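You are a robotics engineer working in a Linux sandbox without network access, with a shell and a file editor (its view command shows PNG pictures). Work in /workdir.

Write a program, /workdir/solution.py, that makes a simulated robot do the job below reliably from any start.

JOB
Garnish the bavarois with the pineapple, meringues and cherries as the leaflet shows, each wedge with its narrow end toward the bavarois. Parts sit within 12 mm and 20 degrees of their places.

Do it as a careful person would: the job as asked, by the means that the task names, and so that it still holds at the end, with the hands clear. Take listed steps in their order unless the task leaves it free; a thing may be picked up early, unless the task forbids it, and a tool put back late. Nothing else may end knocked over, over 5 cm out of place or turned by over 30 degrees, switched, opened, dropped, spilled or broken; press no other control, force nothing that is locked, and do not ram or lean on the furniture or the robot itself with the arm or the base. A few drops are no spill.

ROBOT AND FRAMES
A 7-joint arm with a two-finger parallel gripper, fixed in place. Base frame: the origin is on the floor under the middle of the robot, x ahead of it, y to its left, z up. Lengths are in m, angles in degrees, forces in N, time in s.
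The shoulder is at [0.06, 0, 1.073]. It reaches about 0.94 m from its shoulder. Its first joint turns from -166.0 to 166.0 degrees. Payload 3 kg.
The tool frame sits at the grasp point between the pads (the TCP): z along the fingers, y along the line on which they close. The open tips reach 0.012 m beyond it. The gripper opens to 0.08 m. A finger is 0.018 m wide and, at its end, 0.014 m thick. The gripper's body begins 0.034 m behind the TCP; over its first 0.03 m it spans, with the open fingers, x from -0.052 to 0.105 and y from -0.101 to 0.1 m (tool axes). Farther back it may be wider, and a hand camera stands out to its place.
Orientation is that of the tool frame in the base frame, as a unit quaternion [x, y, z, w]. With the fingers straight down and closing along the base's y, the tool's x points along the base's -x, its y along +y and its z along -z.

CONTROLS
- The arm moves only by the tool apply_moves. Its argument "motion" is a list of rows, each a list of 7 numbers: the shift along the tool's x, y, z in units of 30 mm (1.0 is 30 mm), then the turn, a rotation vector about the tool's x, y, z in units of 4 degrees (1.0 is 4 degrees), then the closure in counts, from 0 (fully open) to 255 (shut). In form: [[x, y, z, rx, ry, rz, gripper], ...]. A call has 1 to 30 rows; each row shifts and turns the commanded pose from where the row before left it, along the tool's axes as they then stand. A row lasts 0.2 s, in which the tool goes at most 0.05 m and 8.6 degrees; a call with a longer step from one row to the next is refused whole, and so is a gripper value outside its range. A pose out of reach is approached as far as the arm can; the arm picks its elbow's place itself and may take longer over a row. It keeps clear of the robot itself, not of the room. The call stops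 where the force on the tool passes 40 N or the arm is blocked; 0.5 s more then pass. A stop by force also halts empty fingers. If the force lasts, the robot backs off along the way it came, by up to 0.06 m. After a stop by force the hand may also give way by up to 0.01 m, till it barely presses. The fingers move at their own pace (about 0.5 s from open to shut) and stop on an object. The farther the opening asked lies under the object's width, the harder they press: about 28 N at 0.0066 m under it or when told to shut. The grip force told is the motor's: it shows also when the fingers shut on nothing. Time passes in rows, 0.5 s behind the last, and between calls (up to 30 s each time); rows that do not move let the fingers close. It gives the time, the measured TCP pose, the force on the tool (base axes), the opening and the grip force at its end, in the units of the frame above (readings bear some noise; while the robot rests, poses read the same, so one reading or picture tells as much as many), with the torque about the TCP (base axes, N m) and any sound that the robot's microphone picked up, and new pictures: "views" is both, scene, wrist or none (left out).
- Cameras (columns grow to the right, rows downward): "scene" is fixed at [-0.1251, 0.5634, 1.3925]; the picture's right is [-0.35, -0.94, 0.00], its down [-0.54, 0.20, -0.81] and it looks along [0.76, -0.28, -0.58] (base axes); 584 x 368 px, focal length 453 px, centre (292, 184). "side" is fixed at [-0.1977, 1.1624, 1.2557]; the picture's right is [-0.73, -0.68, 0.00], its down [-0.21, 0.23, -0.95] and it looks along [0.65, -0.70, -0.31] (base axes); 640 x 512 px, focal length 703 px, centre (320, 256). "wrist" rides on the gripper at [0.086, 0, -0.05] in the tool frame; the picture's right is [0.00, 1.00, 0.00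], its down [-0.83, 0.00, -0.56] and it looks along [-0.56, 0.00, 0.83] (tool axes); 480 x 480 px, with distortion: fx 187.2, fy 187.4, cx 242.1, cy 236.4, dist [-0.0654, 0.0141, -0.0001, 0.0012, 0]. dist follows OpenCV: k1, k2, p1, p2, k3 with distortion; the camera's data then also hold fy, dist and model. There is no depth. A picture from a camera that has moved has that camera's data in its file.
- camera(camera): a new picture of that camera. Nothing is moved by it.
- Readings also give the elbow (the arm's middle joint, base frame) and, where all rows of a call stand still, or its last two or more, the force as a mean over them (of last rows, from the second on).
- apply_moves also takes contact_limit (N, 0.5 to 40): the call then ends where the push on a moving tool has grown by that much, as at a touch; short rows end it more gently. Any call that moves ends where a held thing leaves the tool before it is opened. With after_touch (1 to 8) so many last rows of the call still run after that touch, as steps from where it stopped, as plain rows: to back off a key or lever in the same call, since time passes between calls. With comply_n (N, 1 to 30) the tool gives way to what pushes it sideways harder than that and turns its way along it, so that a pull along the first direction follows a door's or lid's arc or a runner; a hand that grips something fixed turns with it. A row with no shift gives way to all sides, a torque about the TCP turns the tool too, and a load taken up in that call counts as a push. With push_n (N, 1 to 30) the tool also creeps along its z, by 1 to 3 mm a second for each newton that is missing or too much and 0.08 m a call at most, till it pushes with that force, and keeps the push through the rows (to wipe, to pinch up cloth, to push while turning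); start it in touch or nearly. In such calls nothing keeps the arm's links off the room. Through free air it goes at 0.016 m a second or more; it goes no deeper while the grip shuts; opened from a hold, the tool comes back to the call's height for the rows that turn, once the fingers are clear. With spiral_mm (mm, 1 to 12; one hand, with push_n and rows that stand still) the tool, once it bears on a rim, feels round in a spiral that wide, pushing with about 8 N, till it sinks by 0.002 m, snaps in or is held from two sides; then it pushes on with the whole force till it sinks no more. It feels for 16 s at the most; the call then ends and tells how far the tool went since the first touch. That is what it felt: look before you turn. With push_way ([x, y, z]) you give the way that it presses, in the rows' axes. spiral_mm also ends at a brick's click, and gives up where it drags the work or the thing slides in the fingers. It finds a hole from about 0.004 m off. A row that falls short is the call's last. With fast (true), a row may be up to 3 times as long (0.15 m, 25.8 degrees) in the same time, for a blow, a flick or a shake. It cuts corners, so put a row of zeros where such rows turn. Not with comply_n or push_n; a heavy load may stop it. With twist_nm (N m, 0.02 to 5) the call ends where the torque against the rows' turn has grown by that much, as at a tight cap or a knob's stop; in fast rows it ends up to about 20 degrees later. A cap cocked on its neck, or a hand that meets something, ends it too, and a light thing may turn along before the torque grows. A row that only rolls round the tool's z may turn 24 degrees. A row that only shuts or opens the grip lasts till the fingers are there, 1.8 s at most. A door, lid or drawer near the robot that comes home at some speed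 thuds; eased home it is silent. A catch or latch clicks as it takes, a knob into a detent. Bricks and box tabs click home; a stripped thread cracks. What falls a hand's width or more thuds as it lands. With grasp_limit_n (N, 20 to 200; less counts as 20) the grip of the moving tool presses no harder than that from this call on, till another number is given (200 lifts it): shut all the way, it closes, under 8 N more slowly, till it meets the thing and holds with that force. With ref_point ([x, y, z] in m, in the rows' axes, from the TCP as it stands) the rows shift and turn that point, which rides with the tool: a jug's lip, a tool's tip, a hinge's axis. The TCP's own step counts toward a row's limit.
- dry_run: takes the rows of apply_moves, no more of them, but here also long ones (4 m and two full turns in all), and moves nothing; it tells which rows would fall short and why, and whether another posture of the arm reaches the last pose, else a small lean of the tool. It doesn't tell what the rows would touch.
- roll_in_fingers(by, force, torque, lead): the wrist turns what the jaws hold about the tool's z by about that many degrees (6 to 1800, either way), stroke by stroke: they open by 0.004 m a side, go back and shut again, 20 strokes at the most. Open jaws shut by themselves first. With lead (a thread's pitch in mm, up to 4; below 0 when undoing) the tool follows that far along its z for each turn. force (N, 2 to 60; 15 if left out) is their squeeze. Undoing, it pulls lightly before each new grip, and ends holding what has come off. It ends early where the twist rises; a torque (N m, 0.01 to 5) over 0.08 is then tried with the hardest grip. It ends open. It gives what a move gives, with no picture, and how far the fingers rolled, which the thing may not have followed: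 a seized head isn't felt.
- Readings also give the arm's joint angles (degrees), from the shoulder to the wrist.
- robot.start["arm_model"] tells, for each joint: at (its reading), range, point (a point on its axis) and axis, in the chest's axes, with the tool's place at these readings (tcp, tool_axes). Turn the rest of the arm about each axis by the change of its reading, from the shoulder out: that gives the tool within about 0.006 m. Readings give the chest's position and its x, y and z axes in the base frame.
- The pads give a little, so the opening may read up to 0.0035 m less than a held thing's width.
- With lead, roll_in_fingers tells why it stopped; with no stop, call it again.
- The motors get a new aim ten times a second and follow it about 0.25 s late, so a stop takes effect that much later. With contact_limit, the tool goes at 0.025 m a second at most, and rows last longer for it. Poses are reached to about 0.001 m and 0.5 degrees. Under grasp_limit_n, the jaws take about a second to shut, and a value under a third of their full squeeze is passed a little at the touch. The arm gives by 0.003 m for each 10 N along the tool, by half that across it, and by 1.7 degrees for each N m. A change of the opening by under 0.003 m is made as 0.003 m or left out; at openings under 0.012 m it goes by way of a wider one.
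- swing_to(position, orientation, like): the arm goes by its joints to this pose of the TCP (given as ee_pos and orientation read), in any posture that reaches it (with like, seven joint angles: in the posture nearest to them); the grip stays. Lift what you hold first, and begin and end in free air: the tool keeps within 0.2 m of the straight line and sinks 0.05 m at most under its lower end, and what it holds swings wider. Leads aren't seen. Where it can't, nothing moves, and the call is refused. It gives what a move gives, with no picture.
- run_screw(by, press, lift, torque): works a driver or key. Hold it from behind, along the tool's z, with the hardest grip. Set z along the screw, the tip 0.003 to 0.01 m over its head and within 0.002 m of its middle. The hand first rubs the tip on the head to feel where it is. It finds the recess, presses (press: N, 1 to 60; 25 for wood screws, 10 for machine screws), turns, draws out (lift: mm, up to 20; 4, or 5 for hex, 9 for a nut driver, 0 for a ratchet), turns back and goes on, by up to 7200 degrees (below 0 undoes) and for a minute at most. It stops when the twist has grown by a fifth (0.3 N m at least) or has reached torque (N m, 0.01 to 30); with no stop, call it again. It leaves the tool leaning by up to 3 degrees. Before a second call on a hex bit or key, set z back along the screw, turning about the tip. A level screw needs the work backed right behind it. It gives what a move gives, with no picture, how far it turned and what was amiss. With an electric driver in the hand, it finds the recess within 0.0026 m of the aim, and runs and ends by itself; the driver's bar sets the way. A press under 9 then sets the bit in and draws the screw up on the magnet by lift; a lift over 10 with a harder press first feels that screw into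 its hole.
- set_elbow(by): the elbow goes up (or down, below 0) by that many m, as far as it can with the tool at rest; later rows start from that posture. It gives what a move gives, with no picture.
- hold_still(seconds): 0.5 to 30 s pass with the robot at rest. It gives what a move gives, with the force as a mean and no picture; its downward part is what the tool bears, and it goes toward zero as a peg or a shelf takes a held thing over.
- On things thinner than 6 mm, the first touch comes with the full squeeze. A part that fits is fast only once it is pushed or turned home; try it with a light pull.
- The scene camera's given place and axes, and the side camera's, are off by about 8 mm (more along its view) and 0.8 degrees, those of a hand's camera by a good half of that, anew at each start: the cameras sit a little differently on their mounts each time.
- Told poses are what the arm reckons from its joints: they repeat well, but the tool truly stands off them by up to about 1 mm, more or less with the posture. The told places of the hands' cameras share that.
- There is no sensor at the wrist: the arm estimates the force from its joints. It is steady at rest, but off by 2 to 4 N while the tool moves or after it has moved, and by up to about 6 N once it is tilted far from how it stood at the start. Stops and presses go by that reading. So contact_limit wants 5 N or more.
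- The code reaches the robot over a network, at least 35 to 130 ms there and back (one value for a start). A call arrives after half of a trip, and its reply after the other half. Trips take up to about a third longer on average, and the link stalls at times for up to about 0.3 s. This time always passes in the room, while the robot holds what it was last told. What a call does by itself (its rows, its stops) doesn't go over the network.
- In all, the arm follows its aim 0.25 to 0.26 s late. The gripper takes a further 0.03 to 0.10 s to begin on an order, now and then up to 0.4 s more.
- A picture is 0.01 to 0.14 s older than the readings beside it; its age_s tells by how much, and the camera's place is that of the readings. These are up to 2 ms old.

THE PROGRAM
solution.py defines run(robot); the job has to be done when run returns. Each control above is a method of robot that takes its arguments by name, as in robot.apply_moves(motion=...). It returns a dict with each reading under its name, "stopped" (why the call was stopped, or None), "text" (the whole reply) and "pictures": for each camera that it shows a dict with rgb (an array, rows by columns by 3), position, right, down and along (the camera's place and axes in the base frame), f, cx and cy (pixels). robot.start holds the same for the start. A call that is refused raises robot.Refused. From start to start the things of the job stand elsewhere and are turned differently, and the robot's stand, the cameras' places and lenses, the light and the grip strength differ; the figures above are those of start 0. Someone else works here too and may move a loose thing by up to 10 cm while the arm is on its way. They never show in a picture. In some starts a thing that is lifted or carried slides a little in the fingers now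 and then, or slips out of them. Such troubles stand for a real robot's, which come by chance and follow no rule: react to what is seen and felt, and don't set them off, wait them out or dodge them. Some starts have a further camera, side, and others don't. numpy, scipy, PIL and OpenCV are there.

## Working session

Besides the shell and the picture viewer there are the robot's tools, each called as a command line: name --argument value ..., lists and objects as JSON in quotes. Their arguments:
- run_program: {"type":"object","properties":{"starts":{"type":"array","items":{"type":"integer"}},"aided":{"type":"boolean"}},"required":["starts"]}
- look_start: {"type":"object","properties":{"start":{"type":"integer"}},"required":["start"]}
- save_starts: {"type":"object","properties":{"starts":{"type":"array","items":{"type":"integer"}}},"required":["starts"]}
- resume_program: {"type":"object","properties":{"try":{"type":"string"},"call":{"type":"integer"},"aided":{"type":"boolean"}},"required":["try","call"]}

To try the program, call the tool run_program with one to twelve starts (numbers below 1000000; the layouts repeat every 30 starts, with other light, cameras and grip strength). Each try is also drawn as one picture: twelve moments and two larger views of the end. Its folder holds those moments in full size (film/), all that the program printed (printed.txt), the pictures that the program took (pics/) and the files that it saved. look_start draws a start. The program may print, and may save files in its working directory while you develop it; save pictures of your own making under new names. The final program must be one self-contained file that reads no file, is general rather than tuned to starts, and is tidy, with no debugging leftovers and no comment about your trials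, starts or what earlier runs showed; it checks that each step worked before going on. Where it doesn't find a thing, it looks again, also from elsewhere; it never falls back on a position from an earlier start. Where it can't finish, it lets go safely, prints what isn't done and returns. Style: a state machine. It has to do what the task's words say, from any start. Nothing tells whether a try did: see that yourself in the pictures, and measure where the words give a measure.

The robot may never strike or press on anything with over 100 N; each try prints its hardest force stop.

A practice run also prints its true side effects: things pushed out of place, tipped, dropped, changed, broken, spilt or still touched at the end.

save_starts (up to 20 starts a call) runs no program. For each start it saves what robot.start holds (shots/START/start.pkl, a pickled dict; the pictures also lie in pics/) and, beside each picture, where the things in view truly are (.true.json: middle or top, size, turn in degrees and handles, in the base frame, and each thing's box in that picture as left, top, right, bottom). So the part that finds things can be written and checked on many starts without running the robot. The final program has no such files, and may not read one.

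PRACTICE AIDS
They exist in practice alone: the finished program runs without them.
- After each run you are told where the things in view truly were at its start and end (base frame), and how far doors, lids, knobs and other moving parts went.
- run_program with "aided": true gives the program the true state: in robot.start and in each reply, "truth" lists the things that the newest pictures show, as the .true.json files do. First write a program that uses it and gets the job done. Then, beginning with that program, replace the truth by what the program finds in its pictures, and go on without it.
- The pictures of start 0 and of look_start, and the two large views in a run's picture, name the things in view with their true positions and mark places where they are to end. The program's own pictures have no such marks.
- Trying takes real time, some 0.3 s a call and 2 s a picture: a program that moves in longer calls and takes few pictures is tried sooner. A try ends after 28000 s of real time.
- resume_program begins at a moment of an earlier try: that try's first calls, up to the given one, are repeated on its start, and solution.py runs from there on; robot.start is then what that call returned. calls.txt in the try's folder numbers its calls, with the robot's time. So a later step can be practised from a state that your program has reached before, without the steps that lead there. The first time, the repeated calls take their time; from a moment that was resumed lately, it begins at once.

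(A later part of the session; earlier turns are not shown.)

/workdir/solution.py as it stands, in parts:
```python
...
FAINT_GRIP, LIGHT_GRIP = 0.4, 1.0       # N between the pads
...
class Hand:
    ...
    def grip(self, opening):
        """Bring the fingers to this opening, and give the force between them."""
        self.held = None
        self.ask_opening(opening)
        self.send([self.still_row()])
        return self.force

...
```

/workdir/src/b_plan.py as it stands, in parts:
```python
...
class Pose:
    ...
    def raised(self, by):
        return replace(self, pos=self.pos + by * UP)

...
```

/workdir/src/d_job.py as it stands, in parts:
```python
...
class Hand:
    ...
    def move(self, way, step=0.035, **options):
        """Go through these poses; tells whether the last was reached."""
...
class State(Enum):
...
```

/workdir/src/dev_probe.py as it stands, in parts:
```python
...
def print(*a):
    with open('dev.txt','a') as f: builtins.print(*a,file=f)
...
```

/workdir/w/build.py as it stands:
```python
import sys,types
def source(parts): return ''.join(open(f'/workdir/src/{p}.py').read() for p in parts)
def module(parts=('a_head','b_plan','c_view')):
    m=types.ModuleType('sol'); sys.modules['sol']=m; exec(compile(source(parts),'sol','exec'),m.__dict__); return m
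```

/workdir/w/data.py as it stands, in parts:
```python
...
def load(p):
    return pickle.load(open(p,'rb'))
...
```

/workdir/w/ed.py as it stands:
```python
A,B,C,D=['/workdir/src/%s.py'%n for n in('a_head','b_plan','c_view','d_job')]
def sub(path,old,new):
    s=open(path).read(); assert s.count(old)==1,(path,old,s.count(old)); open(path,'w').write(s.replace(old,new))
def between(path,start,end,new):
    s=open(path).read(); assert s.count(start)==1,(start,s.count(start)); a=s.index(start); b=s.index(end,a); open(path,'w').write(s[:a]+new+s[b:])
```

```bash
cd /workdir && cat src/d_job.py
```

```text
# --------------------------------------------------------------------------
# Driving the robot
# --------------------------------------------------------------------------

TOUCH = 6.0                     # N on the tool that end a careful move
FAINT_GRIP, LIGHT_GRIP = 0.4, 1.0       # N between the pads
GRIP_STEP = MAX_OPENING / 255


class Hand:
    """Moves the tool through Poses, works the grip and takes the hand camera's pictures."""

    def __init__(self, robot):
        self.robot, self.reading = robot, robot.start
        self.closure = 0
        self.held = None            # the kind of part in the fingers
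        self.mount = np.zeros(6)
        self.aim_pos, self.aim_axes = self.measured()

    def measured(self):
        return np.array(self.reading["ee_pos"], float), Rotation.from_quat(self.reading["orientation"]).as_matrix()

    @property
    def pose(self):
        _, y, z = self.aim_axes.T
        heading = bearing(y) + 90.0
        return Pose(self.aim_pos, heading, np.degrees(np.arctan2(z @ unit(heading), -z[2])))

    @property
    def opening(self):
        return self.reading["opening"]

    @property
    def force(self):
        """Between the pads."""
        return self.reading["grasp_force"]

    @property
    def twist(self):
        """How far the upper arm is turned about its length; 0 with the elbow straight up."""
        return abs(self.reading["joint angles"][2])

    @property
    def wound_up(self):
        """Whether the upper arm or the forearm is turned so far that the joints would soon run out."""
        return self.twist > 75.0 or abs(self.reading["joint angles"][4]) > 135.0

    def still_row(self):
        return [0.0] * 6 + [self.closure]

    def send(self, rows, **options):
        for start in range(0, len(rows), 30):
            self.reading = self.robot.apply_moves(motion=rows[start:start + 30], **options)
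            stopped = self.reading["stopped"]
            if "left the tool" in str(stopped):
                self.held = None
            if stopped or "out of reach" in self.reading["text"]:
                self.aim_pos, self.aim_axes = self.measured()
                return False
        return True

    def move(self, way, step=0.035, **options):
        """Go through these poses; tells whether the last was reached."""
        rows, pos, axes = [], self.aim_pos, self.aim_axes
        for start, goal in zip([self.pose] + way, way):
            for pose in interpolate(start, goal, step, 7.0):
                turn = Rotation.from_matrix(axes.T @ pose.axes).as_rotvec(degrees=True)
                rows.append([*map(float, axes.T @ (pose.pos - pos) / 0.03), *map(float, turn / 4.0), self.closure])
                pos, axes = pose.pos, pose.axes
        if not self.send(rows + [self.still_row()], **options):
            return False
        true_pos, true_axes = self.measured()
        miss, skew = np.linalg.norm(true_pos - pos), np.degrees(Rotation.from_matrix(true_axes.T @ axes).magnitude())
        self.aim_pos, self.aim_axes = (true_pos, true_axes) if miss > 0.0015 or skew > 0.8 else (pos, axes)
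        return miss < 0.004 and skew < 2.5

    def raise_elbow(self):
        self.reading = self.robot.set_elbow(by=0.2)

    def unwind(self, goal):
        """Swing to this pose with the arm straightened. The tool swings wide, so the pose has to be high up."""
        like = [float(bearing(goal.pos - SHOULDER)), 0.0, 0.0, 120.0, 0.0, 50.0, 0.0]
        self.reading = self.robot.swing_to(position=goal.pos.tolist(), like=like,
                                           orientation=Rotation.from_matrix(goal.axes).as_quat().tolist())
        self.aim_pos, self.aim_axes = self.measured()

    def lower(self, goal):
        """Go down gently; tells whether the goal was reached. The force is an estimate, so a touch is checked once."""
        for _ in range(2):
            self.move([goal], 0.004, contact_limit=TOUCH)
            if np.linalg.norm(self.measured()[0] - goal.pos) < 0.0025:
                return True
        return False

    def ask_opening(self, opening):
        """The fingers go to this opening during the next call."""
        self.closure = int(round(255 - opening / GRIP_STEP))

    def grip(self, opening):
        """Bring the fingers to this opening, and give the force between them."""
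        self.held = None
        self.ask_opening(opening)
        self.send([self.still_row()])
        return self.force

    def nip(self):
        """Close by the least step, 3 mm, and give the force between the fingers.

        Less is asked for than is made: fingers that a part stops just short of the opening asked squeeze on hard.
        """
        return self.grip(self.opening - 0.0022)

    def take(self, part):
        """Close till the pads just bear, a millimetre at a time; so small a step goes by way of a wider opening."""
        width = max(part.kind.width, np.ptp(part.placed(part.kind.hull) @ self.aim_axes[:, 1]))
        self.grip(width + 0.0065)
        for _ in range(12):
            if self.nip() < FAINT_GRIP:
                self.nip()
            if self.force > LIGHT_GRIP and self.opening < width + 0.0015:   # else it may be caught askew
                self.held = part.kind
                return True
            self.grip(self.opening + 0.005)
        return False

    def look(self):
        picture = self.robot.camera(camera="wrist")["pictures"]
        return wrist_view({**self.reading, "pictures": picture}, self.mount)


# --------------------------------------------------------------------------
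# The job
# --------------------------------------------------------------------------

class State(Enum):
    FIND_PLATE = auto()
    MEASURE_PLATE = auto()
    FIND_TRAYS = auto()
    CHOOSE = auto()
    SEARCH = auto()
    APPROACH = auto()
    ALIGN = auto()
    GRASP = auto()
    CARRY = auto()
    PLACE = auto()
    INSPECT = auto()
    RECOVER = auto()
    FINISH = auto()
    DONE = auto()


MAX_VISITS = {State.FIND_PLATE: 3, State.FIND_TRAYS: 3, State.SEARCH: 12, State.APPROACH: 60,
              State.GRASP: 30, State.RECOVER: 15, State.INSPECT: 60}
SAFE_Z = 1.08                   # over everything on the table
CLOSE_VIEW, TRAY_VIEW, PLATE_VIEW = 0.16, 0.20, 0.27    # camera heights


class Job:
    """Each state is a method of the same name that gives the next state."""

    def __init__(self, robot):
        self.robot, self.hand, self.world = robot, Hand(robot), World()
        self.visits = Counter()
        self.kind = None            # of the step in hand
        self.transfer = None
        self.searched = set()       # kinds that were searched for in vain since one of them was last moved
        self.overview = None

    def run(self):
        state = State.FIND_PLATE
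        while state is not State.DONE:
            self.visits[state] += 1
            if self.visits[state] > MAX_VISITS.get(state, np.inf):
                state = State.FINISH
            try:
                state = getattr(self, state.name.lower())()
            except self.robot.Refused as refusal:
                print(f"The robot refused a call: {refusal}")
                state = State.DONE if state is State.FINISH else State.FINISH
        print(self.report())

    def report(self):
        if self.world.plate is None:
            return "Not done: the bavarois was not found."
        undone = [f"{len(places)} of {kind.count} ({kind.name})" for kind in STEPS
                  if (places := self.world.open_places(kind))]
        return "Not done; still to be placed: " + ", ".join(undone) + "." if undone else "The bavarois is garnished."

    # ---- Moving and looking

    def travel(self, goal, opening):
        """Go to this pose clear of everything, with the arm kept from winding up; tells whether that worked."""
        hand = self.hand
        if hand.twist > 25.0:
            hand.raise_elbow()
        if hand.wound_up and not hand.held:
            hand.unwind(self.stand_back(self.world.plate.pos))
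        return hand.move(route(self.world, hand.pose, goal, opening))

    def stand_back(self, target, turn=0.0):
        """Go high up, short of this point; gives the pose aimed at."""
        goal = facing_back(at_height(target, SAFE_Z) - 0.16 * unit(bearing(target - SHOULDER)), turn)
        self.hand.move([self.hand.pose.at(max(SAFE_Z, self.hand.pose.pos[2])), goal])
        return goal

    def look_from_afar(self, target, turn=0.0):
        self.hand.ask_opening(MAX_OPENING)
        self.stand_back(target, turn)
        return self.hand.look()

    def look_down_at(self, target, height):
        """The picture from over this point, or None if the camera can't get there."""
        pose = vantage(self.world, self.hand.pose, at_height(target, TRAY_Z), height, self.hand.opening)
        if pose is None:
            return None
        self.travel(pose, self.hand.opening)
        return self.hand.look()

    def survey(self, target, height):
        """Look from over this point, and give the parts that are seen."""
        view = self.look_down_at(target, height)
        return observe(self.world, view) if view else []

    def sight_part(self, slack, turn_slack):
        """Look, and give the part of the transfer as far as is known now, if that is about where it was."""
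        observe(self.world, self.hand.look())
        return next((part for part in self.world.parts if part.matches(self.transfer.part, slack, turn_slack)), None)

    def aim_at(self, part):
        """Shift the grasp along with a better measure of its part; tells whether it is still free."""
        old, pick = self.transfer.part, self.transfer.pick
        turn = line_angle(part.yaw - old.yaw) if part.directed else 0.0
        pick = Pose(pick.pos + part.pos - old.pos, pick.heading + turn, pick.lean)
        self.transfer = replace(self.transfer, part=part, pick=pick)
        return np.isfinite(grasp_cost(self.world, pick, part.kind, part))

    # ---- Getting to know the table

    def find_plate(self):
        seen = [find_plate(View(picture), SHOULDER, 0.95) for picture in self.robot.start["pictures"].values()]
        guesses = [middle for score, middle in sorted(seen, key=first, reverse=True) if score > PLATE_SCORE]
        for guess in guesses + [SHOULDER + 0.6 * unit(a) for a in (0.0, 45.0, 90.0, -45.0, -90.0)]:
            view = self.look_from_afar(guess)
            score, middle = find_plate(view, guess, 0.3)
            if score > PLATE_SCORE and level_distance(middle, guess) > 0.08:
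                view = self.look_from_afar(middle)
                score, middle = find_plate(view, middle, 0.08)
            if score > PLATE_SCORE:
                self.world.plate, self.overview = Site(middle), view
                self.locate_leaflet()
                return State.MEASURE_PLATE
        return State.FINISH

    def locate_leaflet(self):
        for turn in (0.0, 40.0, -40.0):
            view = self.look_from_afar(self.world.plate.pos, turn) if turn else self.overview
            score, site = find_leaflet(view, self.world.plate)
            if score > LEAFLET_SCORE:
                self.world.leaflet = site
                return

    def measure_plate(self):
        """See the hollows from all sides, which also tells how the hand's camera truly sits."""
        sightings = []
        for turn, z in ((-80.0, 0.90), (0.0, 0.93), (90.0, 0.88), (180.0, 0.91)):
            self.travel(facing_back(at_height(self.world.plate.pos, z), turn), MAX_OPENING)
            view = self.hand.look()
            hollows = find_hollows(view, self.world.plate.pos)
            if hollows:
                sightings.append((view, *hollows))
        if len(sightings) >= 3:
            mount, site, misfit = calibrate(sightings)
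            if misfit < 1.0:
                self.hand.mount, self.world.plate = mount, site
                self.overview.mounted(mount)
                return State.FIND_TRAYS
        return State.FIND_PLATE

    def find_trays(self):
        """Each tray is looked for where the overview shows most of its garnishes."""
        world = self.world
        for hint in tray_hints(world, self.overview):
            if len(world.trays) == 2 or any(level_distance(hint, tray.pos) < 0.16 for tray in world.trays):
                continue
            view = self.look_down_at(hint, TRAY_VIEW + 0.04)
            score, tray = find_tray(view, hint) if view else (0.0, None)
            if score > TRAY_SCORE:
                world.trays.append(tray)
                self.survey(tray.pos, TRAY_VIEW)
        if len(world.trays) == 2:
            return State.CHOOSE
        self.overview = self.look_from_afar(world.plate.pos, 50.0 * (-1) ** self.visits[State.FIND_TRAYS])
        return State.FIND_TRAYS

    # ---- Garnishing

    def choose(self):
        """Take up the first step that is open and can be gone on with."""
        for kind in filter(self.world.open_places, STEPS):
            self.kind, self.transfer = kind, plan_transfer(self.world, kind)
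            if kind not in self.searched and (self.world.missing(kind) > 0 or not self.transfer):
                return State.SEARCH
            if self.transfer:
                return State.APPROACH
        return State.FINISH

    def search(self):
        """Look for a part that is missing or can't be taken: where it was last, on plate and trays, then all round."""
        world, kind, middle = self.world, self.kind, self.world.plate.pos
        traces = [part.pos for part in reversed(world.traces) if part.kind is kind][:3]
        near = [(pos, height) for height in (TRAY_VIEW, CLOSE_VIEW) for pos in traces]
        trays = [(tray.pos, TRAY_VIEW) for tray in world.trays]
        sides = [(middle + 0.12 * unit(a), CLOSE_VIEW) for a in world.plate.yaw + np.arange(22.5, 360.0, 90.0)]
        table = [(middle + r * unit(a), PLATE_VIEW) for r in (0.25, 0.45) for a in np.arange(0.0, 360.0, 45.0)]
        for target, height in near + [(middle, PLATE_VIEW)] + trays + sides + table:
            if level_distance(target, SHOULDER) > STAND_RADIUS:
                for part in self.survey(target, height):
                    if part.kind is kind and on_table(part):    # or on the floor beyond its edge
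                        self.survey(part.pos, CLOSE_VIEW)
            if world.missing(kind) <= 0 and (not world.open_places(kind) or plan_transfer(world, kind)):
                return State.CHOOSE
        self.searched.add(kind)
        return State.CHOOSE

    def approach(self):
        opening = open_width(self.kind)
        self.hand.ask_opening(opening)
        if not self.travel(overlook(self.transfer.pick, HOVER), opening):
            return State.RECOVER
        part = self.sight_part(0.006, 10.0)
        if part is None or part not in self.world.loose_parts(self.kind) or not self.aim_at(part):
            self.world.balks.append(self.transfer.pick)
            return State.CHOOSE
        return State.ALIGN

    def align(self):
        """From just over the part, check that it still lies where the last look showed it."""
        if not self.hand.move([overlook(self.transfer.pick, self.kind.height + 0.004)], 0.015):
            return State.RECOVER
        before = self.transfer.part
        part = self.sight_part(0.004, 6.0)
        if part is not None:
            part.pos = (part.pos + before.pos) / 2
            if self.aim_at(part):
                return State.GRASP
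        self.world.balks.append(self.transfer.pick)
        self.hand.move([self.hand.pose.raised(0.03)], 0.015)
        return State.CHOOSE

    def grasp(self):
        hand, pick = self.hand, self.transfer.pick
        if not (hand.lower(pick) and hand.take(self.transfer.part)):
            return State.RECOVER
        self.world.parts.remove(self.transfer.part)
        self.searched.discard(self.kind)
        for rise in (0.006, 0.025):
            if not (hand.move([pick.raised(rise)], 0.012) and hand.held and hand.force > FAINT_GRIP):
                return State.RECOVER
        return State.CARRY

    def carry(self):
        arrived = self.travel(self.transfer.put.raised(0.025), self.kind.width)
        return State.PLACE if arrived and self.hand.held else State.RECOVER

    def place(self):
        hand, put = self.hand, self.transfer.put
        hand.lower(put.raised(0.0015))
        hand.grip(open_width(self.kind))
        self.world.parts.append(replace(self.transfer.place, fall=self.transfer.part.fall))     # till it is seen
        hand.move([hand.pose.raised(0.04)], 0.015)
        return State.INSPECT

    def inspect(self):
        """Check where the plate stands and that the part is seen in its place; after the last one, that all are."""
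        world, place = self.world, self.transfer.place
        if level_distance(place.pos, world.plate.pos) > PLATE_RADIUS:
            self.survey(place.pos, TRAY_VIEW)
            return State.CHOOSE
        view = self.look_down_at(world.plate.pos, PLATE_VIEW) or self.hand.look()
        score, middle = find_plate(view, world.plate.pos, 0.15)
        if score > PLATE_SCORE and level_distance(middle, world.plate.pos) > 0.009:
            hollows = find_hollows(view, middle)
            world.plate = hollows[0] if hollows else Site(middle, world.plate.yaw)
            return State.INSPECT
        shown = observe(world, view)
        places = [place] if any(map(world.open_places, STEPS)) else sum(map(world.places, STEPS), [])
        for place in places:
            if not any(map(place.matches, shown)):
                shown += self.survey(place.pos, TRAY_VIEW)
        return State.CHOOSE

    def recover(self):
        """After a stop, a failed grip or a slip: set down what is still held, rise and look again."""
        self.let_go()
        world, here = self.world, self.hand.pose.pos
        world.balks.append(self.transfer.pick)
        world.traces.append(Part(self.kind, at_height(here, world.floor_under(here))))
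        self.survey(here, TRAY_VIEW)
        return State.CHOOSE

    def let_go(self):
        hand = self.hand
        if hand.held:
            pick = self.transfer.pick
            if level_distance(hand.pose.pos, pick.pos) > 0.005:
                self.travel(pick.raised(0.025), self.kind.width)
            hand.lower(pick.raised(0.001))
        hand.grip(open_width(self.kind))
        hand.move([hand.pose.raised(0.04)], 0.015)

    def finish(self):
        """Leave the hand empty and clear of everything."""
        if self.hand.held:
            self.let_go()
        if self.world.plate and self.hand.pose.pos[2] < TOP_Z + 0.1:
            self.travel(facing_back(at_height(self.world.plate.pos, TOP_Z + 0.15)), self.hand.opening)
        return State.DONE


def run(robot):
    Job(robot).run()
```

```bash
cd /workdir && cat src/dev_cycle.py && cat w/nips.py && cat w/trial.py && ls runs | tail -20
```

```text
def _cycles(self):
    for K in KINDS: _cycle(self,K)
    return State.FINISH
def _cycle(self,K):
    rng=np.random.default_rng(); h=self.hand; W=self.world; R=self.robot; h.K=K
    f=lambda r:'%.1f/%.1f%s'%(r['opening']*1000,r['grasp_force'],'S' if r['stopped'] else '')
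    T0=[t for t in R.start['truth'] if _NAMES.get(t['name']) is K]
    tray=min(W.trays,key=lambda t:min(level_distance(t.pos,p.pos) for p in W.parts if p.kind is CHERRY))
    for part in [p for p in W.parts if p.kind is K]:
        opts=grasp_options(W,part,part); opts={w:o for w,o in opts.items() if w[0]>=10 or K is not MERINGUE}
        if not opts: continue
        pick=min(opts.values(),key=first)[1]; O=open_width(K); h.ask_opening(O)
        self.travel(pick.raised(0.04),O); R.hold_still(seconds=2.0)
        T=[t for t in R.camera(camera='wrist')['truth'] if _NAMES.get(t['name']) is K]
        t=min(T,key=lambda t:level_distance(np.array(t['centre']),part.pos))
        if level_distance(np.array(t['centre']),part.pos)>0.004: continue
        n=int(np.argmin([level_distance(np.array(q['centre']),part.pos) for q in T0])) if len(T0)==4 else -1
        h.move([pick],0.006)
        h.part=part; print(K.name[0]+'%d'%n,TRIAL(h,R,pick,n,f,rng))
        h.grip(O); h.move([h.pose.raised(0.04)],0.015)
Job.choose=_cycles; KINDS=[MERINGUE]
Job.report=lambda s:''
#TRIAL
KINDS=[WEDGE,MERINGUE,CHERRY,RING]
def TRIAL(h,R,pick,n,f,rng):
    n0=len(R.log); ok=h.take(h.part); s='%d %s%s'%(len(R.log)-n0,f(h.reading),' FAIL'*(not ok)); o=[]
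    for k in range({WEDGE:10,MERINGUE:25,CHERRY:15,RING:15}[h.K]):
        h.grip(h.opening+0.005)
        if h.nip()<FAINT_GRIP: h.nip()
        o.append((1000*h.opening,h.force))
    L=[r for t,r in R.log[n0:]]; a=np.array(o)
    return s+' | o %.1f..%.1f f %.1f..%.1f S%d'%(a[:,0].min(),a[:,0].max(),a[:,1].min(),a[:,1].max(),sum(bool(r['stopped']) for r in L))
# nips.py RUN : closings that were stopped or pressed hard, with what went before
import sys,glob,pickle,numpy as np
for d in sorted(glob.glob('/workdir/runs/%s*'%sys.argv[1])):
    L=[r for t,r in pickle.load(open(d+'/log.pkl','rb'))]; last=-9
    for i in range(6,len(L)-2):
        r=L[i]
        if (r.get('stopped') or r['grasp_force']>9) and r['clock']>L[i-1]['clock'] and L[i].get('pictures') in (None,{}):
            f=lambda j:'%.1f/%.1f%s'%(1000*L[j]['opening'],L[j]['grasp_force'],('S' if 'left' in str(L[j].get('stopped')) else 'F' if L[j].get('stopped') else ''))
            print(d[23:],i,f(i-3),'|',f(i-1),'> %.1fs'%(r['clock']-L[i-1]['clock']),f(i),'|',f(i+1),f(i+2),f(min(i+3,len(L)-1)))
import sys
s=open('/workdir/src/dev_cycle.py').read(); s=s[:s.index('#TRIAL')]+'#TRIAL\n'+sys.stdin.read(); open('/workdir/src/dev_cycle.py','w').write(s)
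052_start5
052_start51605
052_start84900
053_start27
053_start29
053_start5
053_start51605
054_start27
054_start29
054_start3026
054_start5
054_start51605
055_start27
055_start3026
055_start51605
055_start84900
056_start22
056_start27
056_start3026
056_start51605
```

```bash
cd /workdir && cat runs/056_start51605/printed.txt | head -30; cat src/dev_wrap.py; python3 - <<'E'
import pickle
L=pickle.load(open('/workdir/runs/056_start51605/log.pkl','rb'))
print(len(L)); print(L[700][0], {k:v for k,v in L[700][1].items() if k not in('pictures','truth')})
E
```

```text
w1 3 25.9/1.2 | o 25.2..25.5 f 2.6..4.8 S0
w2 3 25.5/1.8 | o 25.2..25.5 f 3.0..5.0 S2
w3 3 25.5/1.8 | o 25.2..25.2 f 3.2..4.8 S1
w0 3 26.3/4.1 | o 25.2..25.9 f 3.4..4.0 S0
m3 6 27.4/1.5 | o 27.0..27.4 f 3.1..5.1 S1
m2 12 26.3/2.1 | o 25.9..26.3 f 2.9..5.0 S0
m0 9 26.6/2.6 | o 26.3..26.6 f 3.3..4.8 S20
m1 6 27.8/1.2 | o 27.0..27.4 f 2.8..5.0 S1
c0 6 19.2/2.0 | o 18.9..19.2 f 2.3..4.9 S0
c1 9 19.2/1.8 | o 18.5..18.9 f 3.4..5.3 S4
c2 9 19.2/2.3 | o 18.5..23.7 f 0.0..3.7 S1
c3 37 26.6/0.1 FAIL | o 21.5..25.5 f 0.0..0.1 S0
r-1 9 51.8/1.3 | o 49.6..51.1 f 1.5..4.7 S10



import pickle, builtins, traceback
_NAMES={'pineapple wedge':WEDGE,'meringue':MERINGUE,'pineapple ring':RING,'cocktail cherry':CHERRY}
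_TAG={'find_plate':'overview','measure_plate':'calib','find_trays':'tray','approach':'hover','align':'near','inspect':'check'}
_RNG=np.random.default_rng(); _DROPS={} #DROPS
def _p(*a):
    with open('dev.txt','a') as f: builtins.print(*a,file=f)
class _Proxy:
    def __init__(s,robot): s._r=robot; s.start=robot.start; s.Refused=robot.Refused; s.log=[('start',robot.start)]; s.tag=''; s.truth=robot.start.get('truth',[]); s.last=robot.start
    due=False
    def drop(s,kw):
        s.due=False; rows=kw['motion']; k=int(_RNG.integers(0,max(len(rows)-3,1))); c=rows[0][6]
        rows=rows[:k]+[r[:6]+[c-30] for r in rows[k:k+2]]+[[0.0]*6+[c-30],[0.0]*6+[c]]
        r=s._r.apply_moves(motion=rows); s._r.hold_still(seconds=1.0); T=s._r.camera(camera='scene')['truth']+s._r.camera(camera='wrist')['truth']
        _p('   DROP at',r['ee_pos'],r.get('sound'),{(t['name'][-6:],*t['centre'],t['tilt']) for t in T if t['name'] in _NAMES and t['tilt']>20})
        return {**r,'stopped':'stopped: the held thing left the tool'}
    def __getattr__(s,name):
        def call(**kw):
            r=s.drop(kw) if name=='apply_moves' and s.tag=='carry' and s.due else getattr(s._r,name)(**kw)
            if name=='camera': r={**{k:v for k,v in s.last.items()},**{k:v for k,v in r.items() if v is not None}}
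            else: s.last=r
            s.truth=r.get('truth',s.truth); s.log.append((s.tag,r))
            odd=[l for l in r['text'].split('\n') if l.split(':')[0] not in s.start and not l.startswith(('joints allow','mean force','stops so far'))]
            if name=='swing_to': _p('   ! swing',s.tag,r['joint angles'])
            if name not in('camera','set_elbow') and (r.get('stopped') or odd): _p('   !',s.tag,r.get('clock'),r.get('ee_pos'),r.get('ft_force'),r.get('opening'),r.get('grasp_force'),odd)
            return r
        return call
def run(robot):
    px=_Proxy(robot); job=Job(px)
    if robot.start['clock']>5:
        job.world.traces+=[Part(k,np.array([0.0,0.0,0.0])) for k in (WEDGE,MERINGUE)]
        px.start={**robot.start,'pictures':robot.camera(camera='scene')['pictures']}
    def near(kind,pos):
        c=[t for t in px.truth if _NAMES.get(t['name']) is kind]
        return min(c,key=lambda t:np.linalg.norm(np.array(t['centre'])-pos),default=None)
    def err(part):
        t=near(part.kind,part.pos)
        if t is None: return '-'
        return '%s%s%s'%((1000*(t['centre']-part.pos)[:2]).round(1),' y%.0f'%wrap(t['yaw']-part.yaw) if part.kind is WEDGE else '',' tilt%d'%t['tilt'] if t['tilt']>4 else '')
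    def wrapf(name,f):
        def g():
            px.tag=_TAG.get(name,name); n0=len(px.log)
            if name=='carry' and _DROPS.get(job.kind.name,0)>0 and _RNG.random()<0.6: _DROPS[job.kind.name]-=1; px.due=True
            nxt=f(); t=job.transfer; x=''; h=job.hand
            if name=='choose' and nxt is State.APPROACH: x='%s %s -> %s cost %.2f lean %s h %.1f turn %d %d'%(t.part.kind.name+' FALLEN %d'%t.part.yaw*t.part.fallen,t.part.pos.round(3),t.place.pos.round(3),t.cost,'%d'%t.pick.lean+'/%d'%t.put.lean*bool(t.put.lean!=t.pick.lean),1000*(t.pick.pos[2]-t.part.pos[2]),t.pick.turn,t.put.turn)
            if name in('approach','align'): x='err '+err(t.part)
            if name in('grasp','carry'):
                th=near(job.kind,h.measured()[0])
                x='open %.1f/%.1f'%(1000*h.opening,h.reading['grasp_force'])+(' rel %s tilt %d'%((h.measured()[1].T@(th['centre']-h.measured()[0])*1000).round(1),th['tilt']) if th else '')
            if name=='inspect': x='placed '+err(t.place)
            if name=='measure_plate': x='mount %s %s'%((1000*h.mount[:3]).round(1),h.mount[3:].round(2))
            if name in('find_trays','search','inspect','recover','approach','align'): x+=' n '+''.join(str(k.count-job.world.missing(k)) for k in STEPS)
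            _p('%5.0f %4d %-8s> %-8s %s'%(h.reading['clock'],n0,name[:8],nxt.name[:8].lower(),x)); return nxt
        return g
    for st in State:
        if hasattr(job,st.name.lower()): setattr(job,st.name.lower(),wrapf(st.name.lower(),getattr(job,st.name.lower())))
    try: job.run()
    finally: pickle.dump(px.log,open('log.pkl','wb'))
865
choose {'stopped': None, 'text': "clock: 805.1\nee_pos: [0.6159, 0.4489, 0.7611]\norientation: [-0.66, 0.751, 0.0, 0.0]\nft_force: [1.3, 1.4, 1.1]\nmean force: [1.25, 1.34, 1.09]\ntorque: [-0.16, 0.17, -0.02]\nopening: 0.0255\ngrasp_force: 0.1\njoint angles: [52.1, 55.6, -16.4, 82.5, 19.4, 44.7, -54.0]\nelbow: [0.2661, 0.227, 1.186]\njoints allow a turn about the tool's z of: [190.0, -180.0]\nchest position: [0.0, 0.0001, 1.073]\nchest axes: [[1.0, 0.0, 0.0], [0.0, 1.0, 0.0], [0.0, 0.0, 1.0]]", 'clock': 805.1, 'ee_pos': [0.6159, 0.4489, 0.7611], 'orientation': [-0.66, 0.751, 0.0, 0.0], 'ft_force': [1.3, 1.4, 1.1], 'mean force': [1.25, 1.34, 1.09], 'torque': [-0.16, 0.17, -0.02], 'opening': 0.0255, 'grasp_force': 0.1, 'joint angles': [52.1, 55.6, -16.4, 82.5, 19.4, 44.7, -54.0], 'elbow': [0.2661, 0.227, 1.186], "joints allow a turn about the tool's z of": [190.0, -180.0], 'chest position': [0.0, 0.0001, 1.073], 'chest axes': [[1.0, 0.0, 0.0], [0.0, 1.0, 0.0], [0.0, 0.0, 1.0]]}
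```

```bash
cd /workdir && python3 - <<'E'
import pickle
L=pickle.load(open('/workdir/runs/056_start51605/log.pkl','rb'))
s=''
for i in range(640,800):
    r=L[i][1]
    s+='%d:%.1f/%.1f%s(%.1f) '%(i,r['opening']*1000,r['grasp_force'],'S' if r.get('stopped') else '', r['clock']-L[i-1][1]['clock'])
print(s)
E
```

```text
640:20.4/0.1(1.3) 641:18.5/4.0(1.4) 642:23.7/0.0(0.8) 643:20.4/0.0(1.3) 644:18.5/4.2(0.8) 645:23.7/0.1(0.8) 646:20.4/0.1(0.8) 647:18.5/4.6(0.8) 648:23.7/0.0(0.8) 649:20.4/0.0(1.3) 650:18.5/4.4(1.2) 651:23.7/0.0(1.0) 652:20.4/0.0(1.3) 653:18.5/4.3(0.8) 654:33.7/0.0(1.0) 655:33.7/0.1(1.3) 656:33.7/0.0(2.3) 657:33.7/0.1(2.5) 658:33.7/0.1(0.0) 659:33.7/0.0(2.3) 660:26.6/0.0(1.0) 661:23.7/0.2(1.2) 662:20.4/0.1(1.3) 663:25.5/0.1(0.8) 664:22.6/0.1(0.8) 665:19.6/0.7(0.8) 666:24.8/0.0(1.0) 667:21.8/0.0(1.3) 668:19.2/2.3(1.2) 669:24.1/0.0(1.0) 670:21.1/0.2(0.8) 671:18.9/2.9(0.8) 672:23.7/0.0(1.0) 673:20.7/0.0(1.3) 674:18.5/3.0S(1.0) 675:23.7/0.1(0.9) 676:20.7/0.1(1.3) 677:18.5/3.7(0.8) 678:23.7/0.0(0.8) 679:23.7/0.0(0.8) 680:23.7/0.0(0.8) 681:28.5/0.0(0.9) 682:25.5/0.0(1.3) 683:22.6/0.1(0.8) 684:27.4/0.1(1.0) 685:24.4/0.1(1.3) 686:21.5/0.0(1.3) 687:26.6/0.0(0.8) 688:23.7/0.0(1.2) 689:23.7/0.0(0.8) 690:28.5/0.2(0.8) 691:25.5/0.1(0.8) 692:22.6/0.1(0.8) 693:27.4/0.1(0.9) 694:24.4/0.0(1.3) 695:21.5/0.0(1.3) 696:26.6/0.1(0.8) 697:23.7/0.1(1.3) 698:23.7/0.1(0.8) 699:28.5/0.1(0.8) 700:25.5/0.1(0.8) 701:22.6/0.1(1.3) 702:27.4/0.0(0.9) 703:24.4/0.1(0.8) 704:21.5/0.0(1.3) 705:26.6/0.0(1.0) 706:23.7/0.2(0.8) 707:23.7/0.1(0.8) 708:28.5/0.1(0.9) 709:25.5/0.1(0.8) 710:22.6/0.0(0.8) 711:27.4/0.0(1.0) 712:24.4/0.1(1.3) 713:21.5/0.1(1.2) 714:33.7/0.0(1.0) 715:33.7/0.1(1.4) 716:33.7/0.1(2.0) 717:33.7/0.0(2.6) 718:33.7/0.0(0.0) 719:33.7/0.1(2.2) 720:26.6/0.1(1.0) 721:23.7/0.0(1.5)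 722:23.7/0.2(0.8) 723:28.5/0.1(1.2) 724:25.5/0.0(1.3) 725:22.6/0.1(1.3) 726:27.4/0.0(1.0) 727:24.4/0.1(1.2) 728:21.5/0.1(1.4) 729:26.6/0.0(0.9) 730:23.7/0.0(1.3) 731:23.7/0.1(0.8) 732:28.5/0.1(1.0) 733:25.5/0.1(1.3) 734:22.6/0.0(1.3) 735:27.4/0.1(1.0) 736:24.4/0.0(1.2) 737:21.5/0.1(1.3) 738:26.6/0.0(0.8) 739:23.7/0.1(1.3) 740:23.7/0.1(0.8) 741:28.5/0.1(1.0) 742:25.5/0.1(1.2) 743:22.6/0.2(1.3) 744:27.4/0.1(1.0) 745:24.4/0.0(1.3) 746:21.5/0.0(0.8) 747:26.6/0.0(0.8) 748:23.7/0.0(1.3) 749:23.7/0.1(0.8) 750:28.5/0.1(0.9) 751:25.5/0.1(1.3) 752:22.6/0.0(1.3) 753:27.4/0.0(0.8) 754:24.4/0.1(1.3) 755:21.5/0.0(1.3) 756:26.6/0.1(1.0) 757:31.4/0.0(1.0) 758:28.5/0.2(0.8) 759:25.5/0.0(1.3) 760:30.3/0.0(1.0) 761:27.4/0.1(1.2) 762:24.4/0.0(1.3) 763:29.6/0.1(1.0) 764:26.6/0.1(0.8) 765:23.7/0.1(1.3) 766:28.5/0.0(0.8) 767:25.5/0.1(1.3) 768:22.6/0.1(1.3) 769:27.4/0.0(1.0) 770:24.4/0.0(1.2) 771:21.5/0.0(1.3) 772:26.6/0.0(0.8) 773:23.7/0.1(1.3) 774:23.7/0.0(0.8) 775:28.5/0.0(1.0) 776:25.5/0.0(1.2) 777:22.6/0.0(1.3) 778:27.4/0.1(1.0) 779:24.4/0.0(0.8) 780:21.5/0.1(0.8) 781:26.6/0.1(1.0) 782:23.7/0.0(0.7) 783:23.7/0.1(1.0) 784:28.5/0.1(1.0) 785:25.5/0.0(0.8) 786:22.6/0.1(1.3) 787:27.4/0.0(0.9) 788:24.4/0.1(0.8) 789:21.5/0.0(0.8) 790:26.6/0.1(0.8) 791:23.7/0.1(1.3) 792:23.7/0.1(0.7) 793:28.5/0.1(1.0) 794:25.5/0.1(1.3) 795:22.6/0.1(0.8) 796:27.4/0.1(1.0) 797:24.4/0.1(1.3) 798:21.5/0.1(1.3) 799:26.6/0.1(0.9) 
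```

```bash
cd /workdir && python3 - <<'E'
import sys; sys.path.insert(0,'/workdir/w')
from ed import *
sub(D,'''        return self.grip(self.opening - 0.0022)
''','''        before = self.opening
        for travel in (0.0022, 0.0025, 0.0028):     # too small a step is left out
            if self.grip(before - travel) > FAINT_GRIP or self.opening < before - 0.001:
                break
        return self.force
''')
sub(D,'''            if "left the tool" in str(stopped):
''','''            if "left the tool" in str(stopped) and self.force < FAINT_GRIP:
''')
E
python3 - <<'E'
import pickle,glob
for d in sorted(glob.glob('/workdir/runs/055*')):
    L=[r for t,r in pickle.load(open(d+'/log.pkl','rb'))]
    for i,r in enumerate(L):
        if r.get('stopped') and 'left' in r['stopped'] and abs(L[i]['opening']-L[i-1]['opening'])<0.001:
            print(d[-12:],i,[(round(q['opening']*1000,1),q['grasp_force'],q['ee_pos'][2]) for q in L[i-2:i+3]], r['stopped'])
E
cat w/mk.py; python3 w/mk.py; wc -l solution.py
```

```text
5_start51605 1102 [(52.5, 0.1, 0.7601), (50.3, 2.2, 0.7601), (50.3, 2.6, 0.7676), (50.3, 2.2, 0.8197), (50.3, 2.8, 0.8197)] stopped in row 1: the held thing left the tool; the commanded pose is now the measured one
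import sys; sys.path.insert(0,'/workdir/w')
from build import source
P=['a_head','b_plan','c_view','d_job']+['dev_topple']*('topple' in sys.argv)+['dev_squeeze']*('squeeze' in sys.argv)+['dev_cycle']*('cycle' in sys.argv)+([] if 'final' in sys.argv else ['dev_wrap'])
s=source(P)
for a in sys.argv[1:]:
    if a.startswith('drop='): s=s.replace('_DROPS={} #DROPS','_DROPS=dict(zip(("wedge","meringue","ring","cherry"),map(int,%r)))'%a[5:])
compile(s,'solution.py','exec'); open('/workdir/solution.py','w').write(s); print(len(s.split('\n')),'lines')
1512 lines
1511 solution.py
```

```bash
cd /workdir && python3 - <<'E'
import sys; sys.path.insert(0,'/workdir/w')
from ed import *
sub(D,'''        for rise in (0.006, 0.025):
            if not (hand.move([pick.raised(rise)], 0.012) and hand.held and hand.force > FAINT_GRIP):
                return State.RECOVER
        return State.CARRY
''','''        for rise in (0.006, 0.025):
            lifted = hand.move([pick.raised(rise)], 0.012)
            if not hand.held or hand.force < FAINT_GRIP:
                return State.RECOVER
        return State.CARRY if lifted else State.RECOVER
''')
E
python3 w/mk.py; cat w/sum.py; cat w/meas.py
```

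```text
1513 lines
# sum.py RUNPREFIX : outcome of each run from the last truth, plus the odd lines of dev.txt
import sys,glob,pickle,re,numpy as np
for d in sorted(sum((glob.glob(f'/workdir/runs/{p}*') for p in sys.argv[1].split(',')),[])):
    try: T=open(d+'/dev.txt').read().split('\n')
    except Exception: print(d,'no dev.txt'); continue
    print('==',d.split('/')[-1],open(d+'/printed.txt').read().strip()[-200:],'| t',[l for l in T if l.strip()][-1].split()[0])
    n=0
    for i,l in enumerate(T):
        odd=('DROP' in l or 'recover' in l or 'search' in l or re.search(r'(approach|align) *> choose',l) or ('!' in l and 'changed by as much' not in l) or re.search(r'tilt ?(\d\d+)',l) and 'inspect' in l and int(re.search(r'tilt ?(\d\d+)',l)[1])>20
             or re.search(r'find_pla> (?!measure)|measure_> (?!find_tra)|find_tra> (?!choose)|choose *> finish|inspect > inspect',l) and 0 or re.search(r'measure_> find_pla|find_tra> find_tra|inspect > inspect',l))
        m=re.search(r'placed \[ *(\S+) +(\S+) *\]',l)
        if m and np.hypot(float(m[1]),float(m[2]))>4: odd=True
        if odd and (n:=n+1)<int(sys.argv[2] if len(sys.argv)>2 else 14): print("   ",l.strip()[:170])
# line: start | bavarois x y yaw | ring x y | 4 x (wedge x y yaw, meringue x y, cherry x y)   in mm / degrees
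import sys,numpy as np
for l in sys.stdin:
    if not l.strip(): continue
    v=[float(x) for x in l.replace('|',' ').split()]; s=int(v[0]); b=np.array(v[1:3]); yaw=v[3]; ring=np.array(v[4:6]); g=np.array(v[6:]).reshape(4,7)
    u=lambda a:np.array([np.cos(np.radians(a)),np.sin(np.radians(a))])
    def fit(P,r,a0):
        E=np.array([[np.linalg.norm(p-b-r*u(a0+90*k)) for k in range(4)] for p in P]); k=E.argmin(1); assert len(set(k))==4
        return E.min(1).max(),a0+90*k
    ew,a=fit(g[:,0:2],98,yaw); em,_=fit(g[:,3:5],98,yaw+45); ec,_=fit(g[:,5:7],42,yaw+45)
    print(s,'worst mm: wedge %.1f meringue %.1f cherry %.1f ring %.1f | wedge turn %.0f deg'%(ew,em,ec,np.linalg.norm(ring-b),np.abs((g[:,2]-a+180)%360-180).max()))
```

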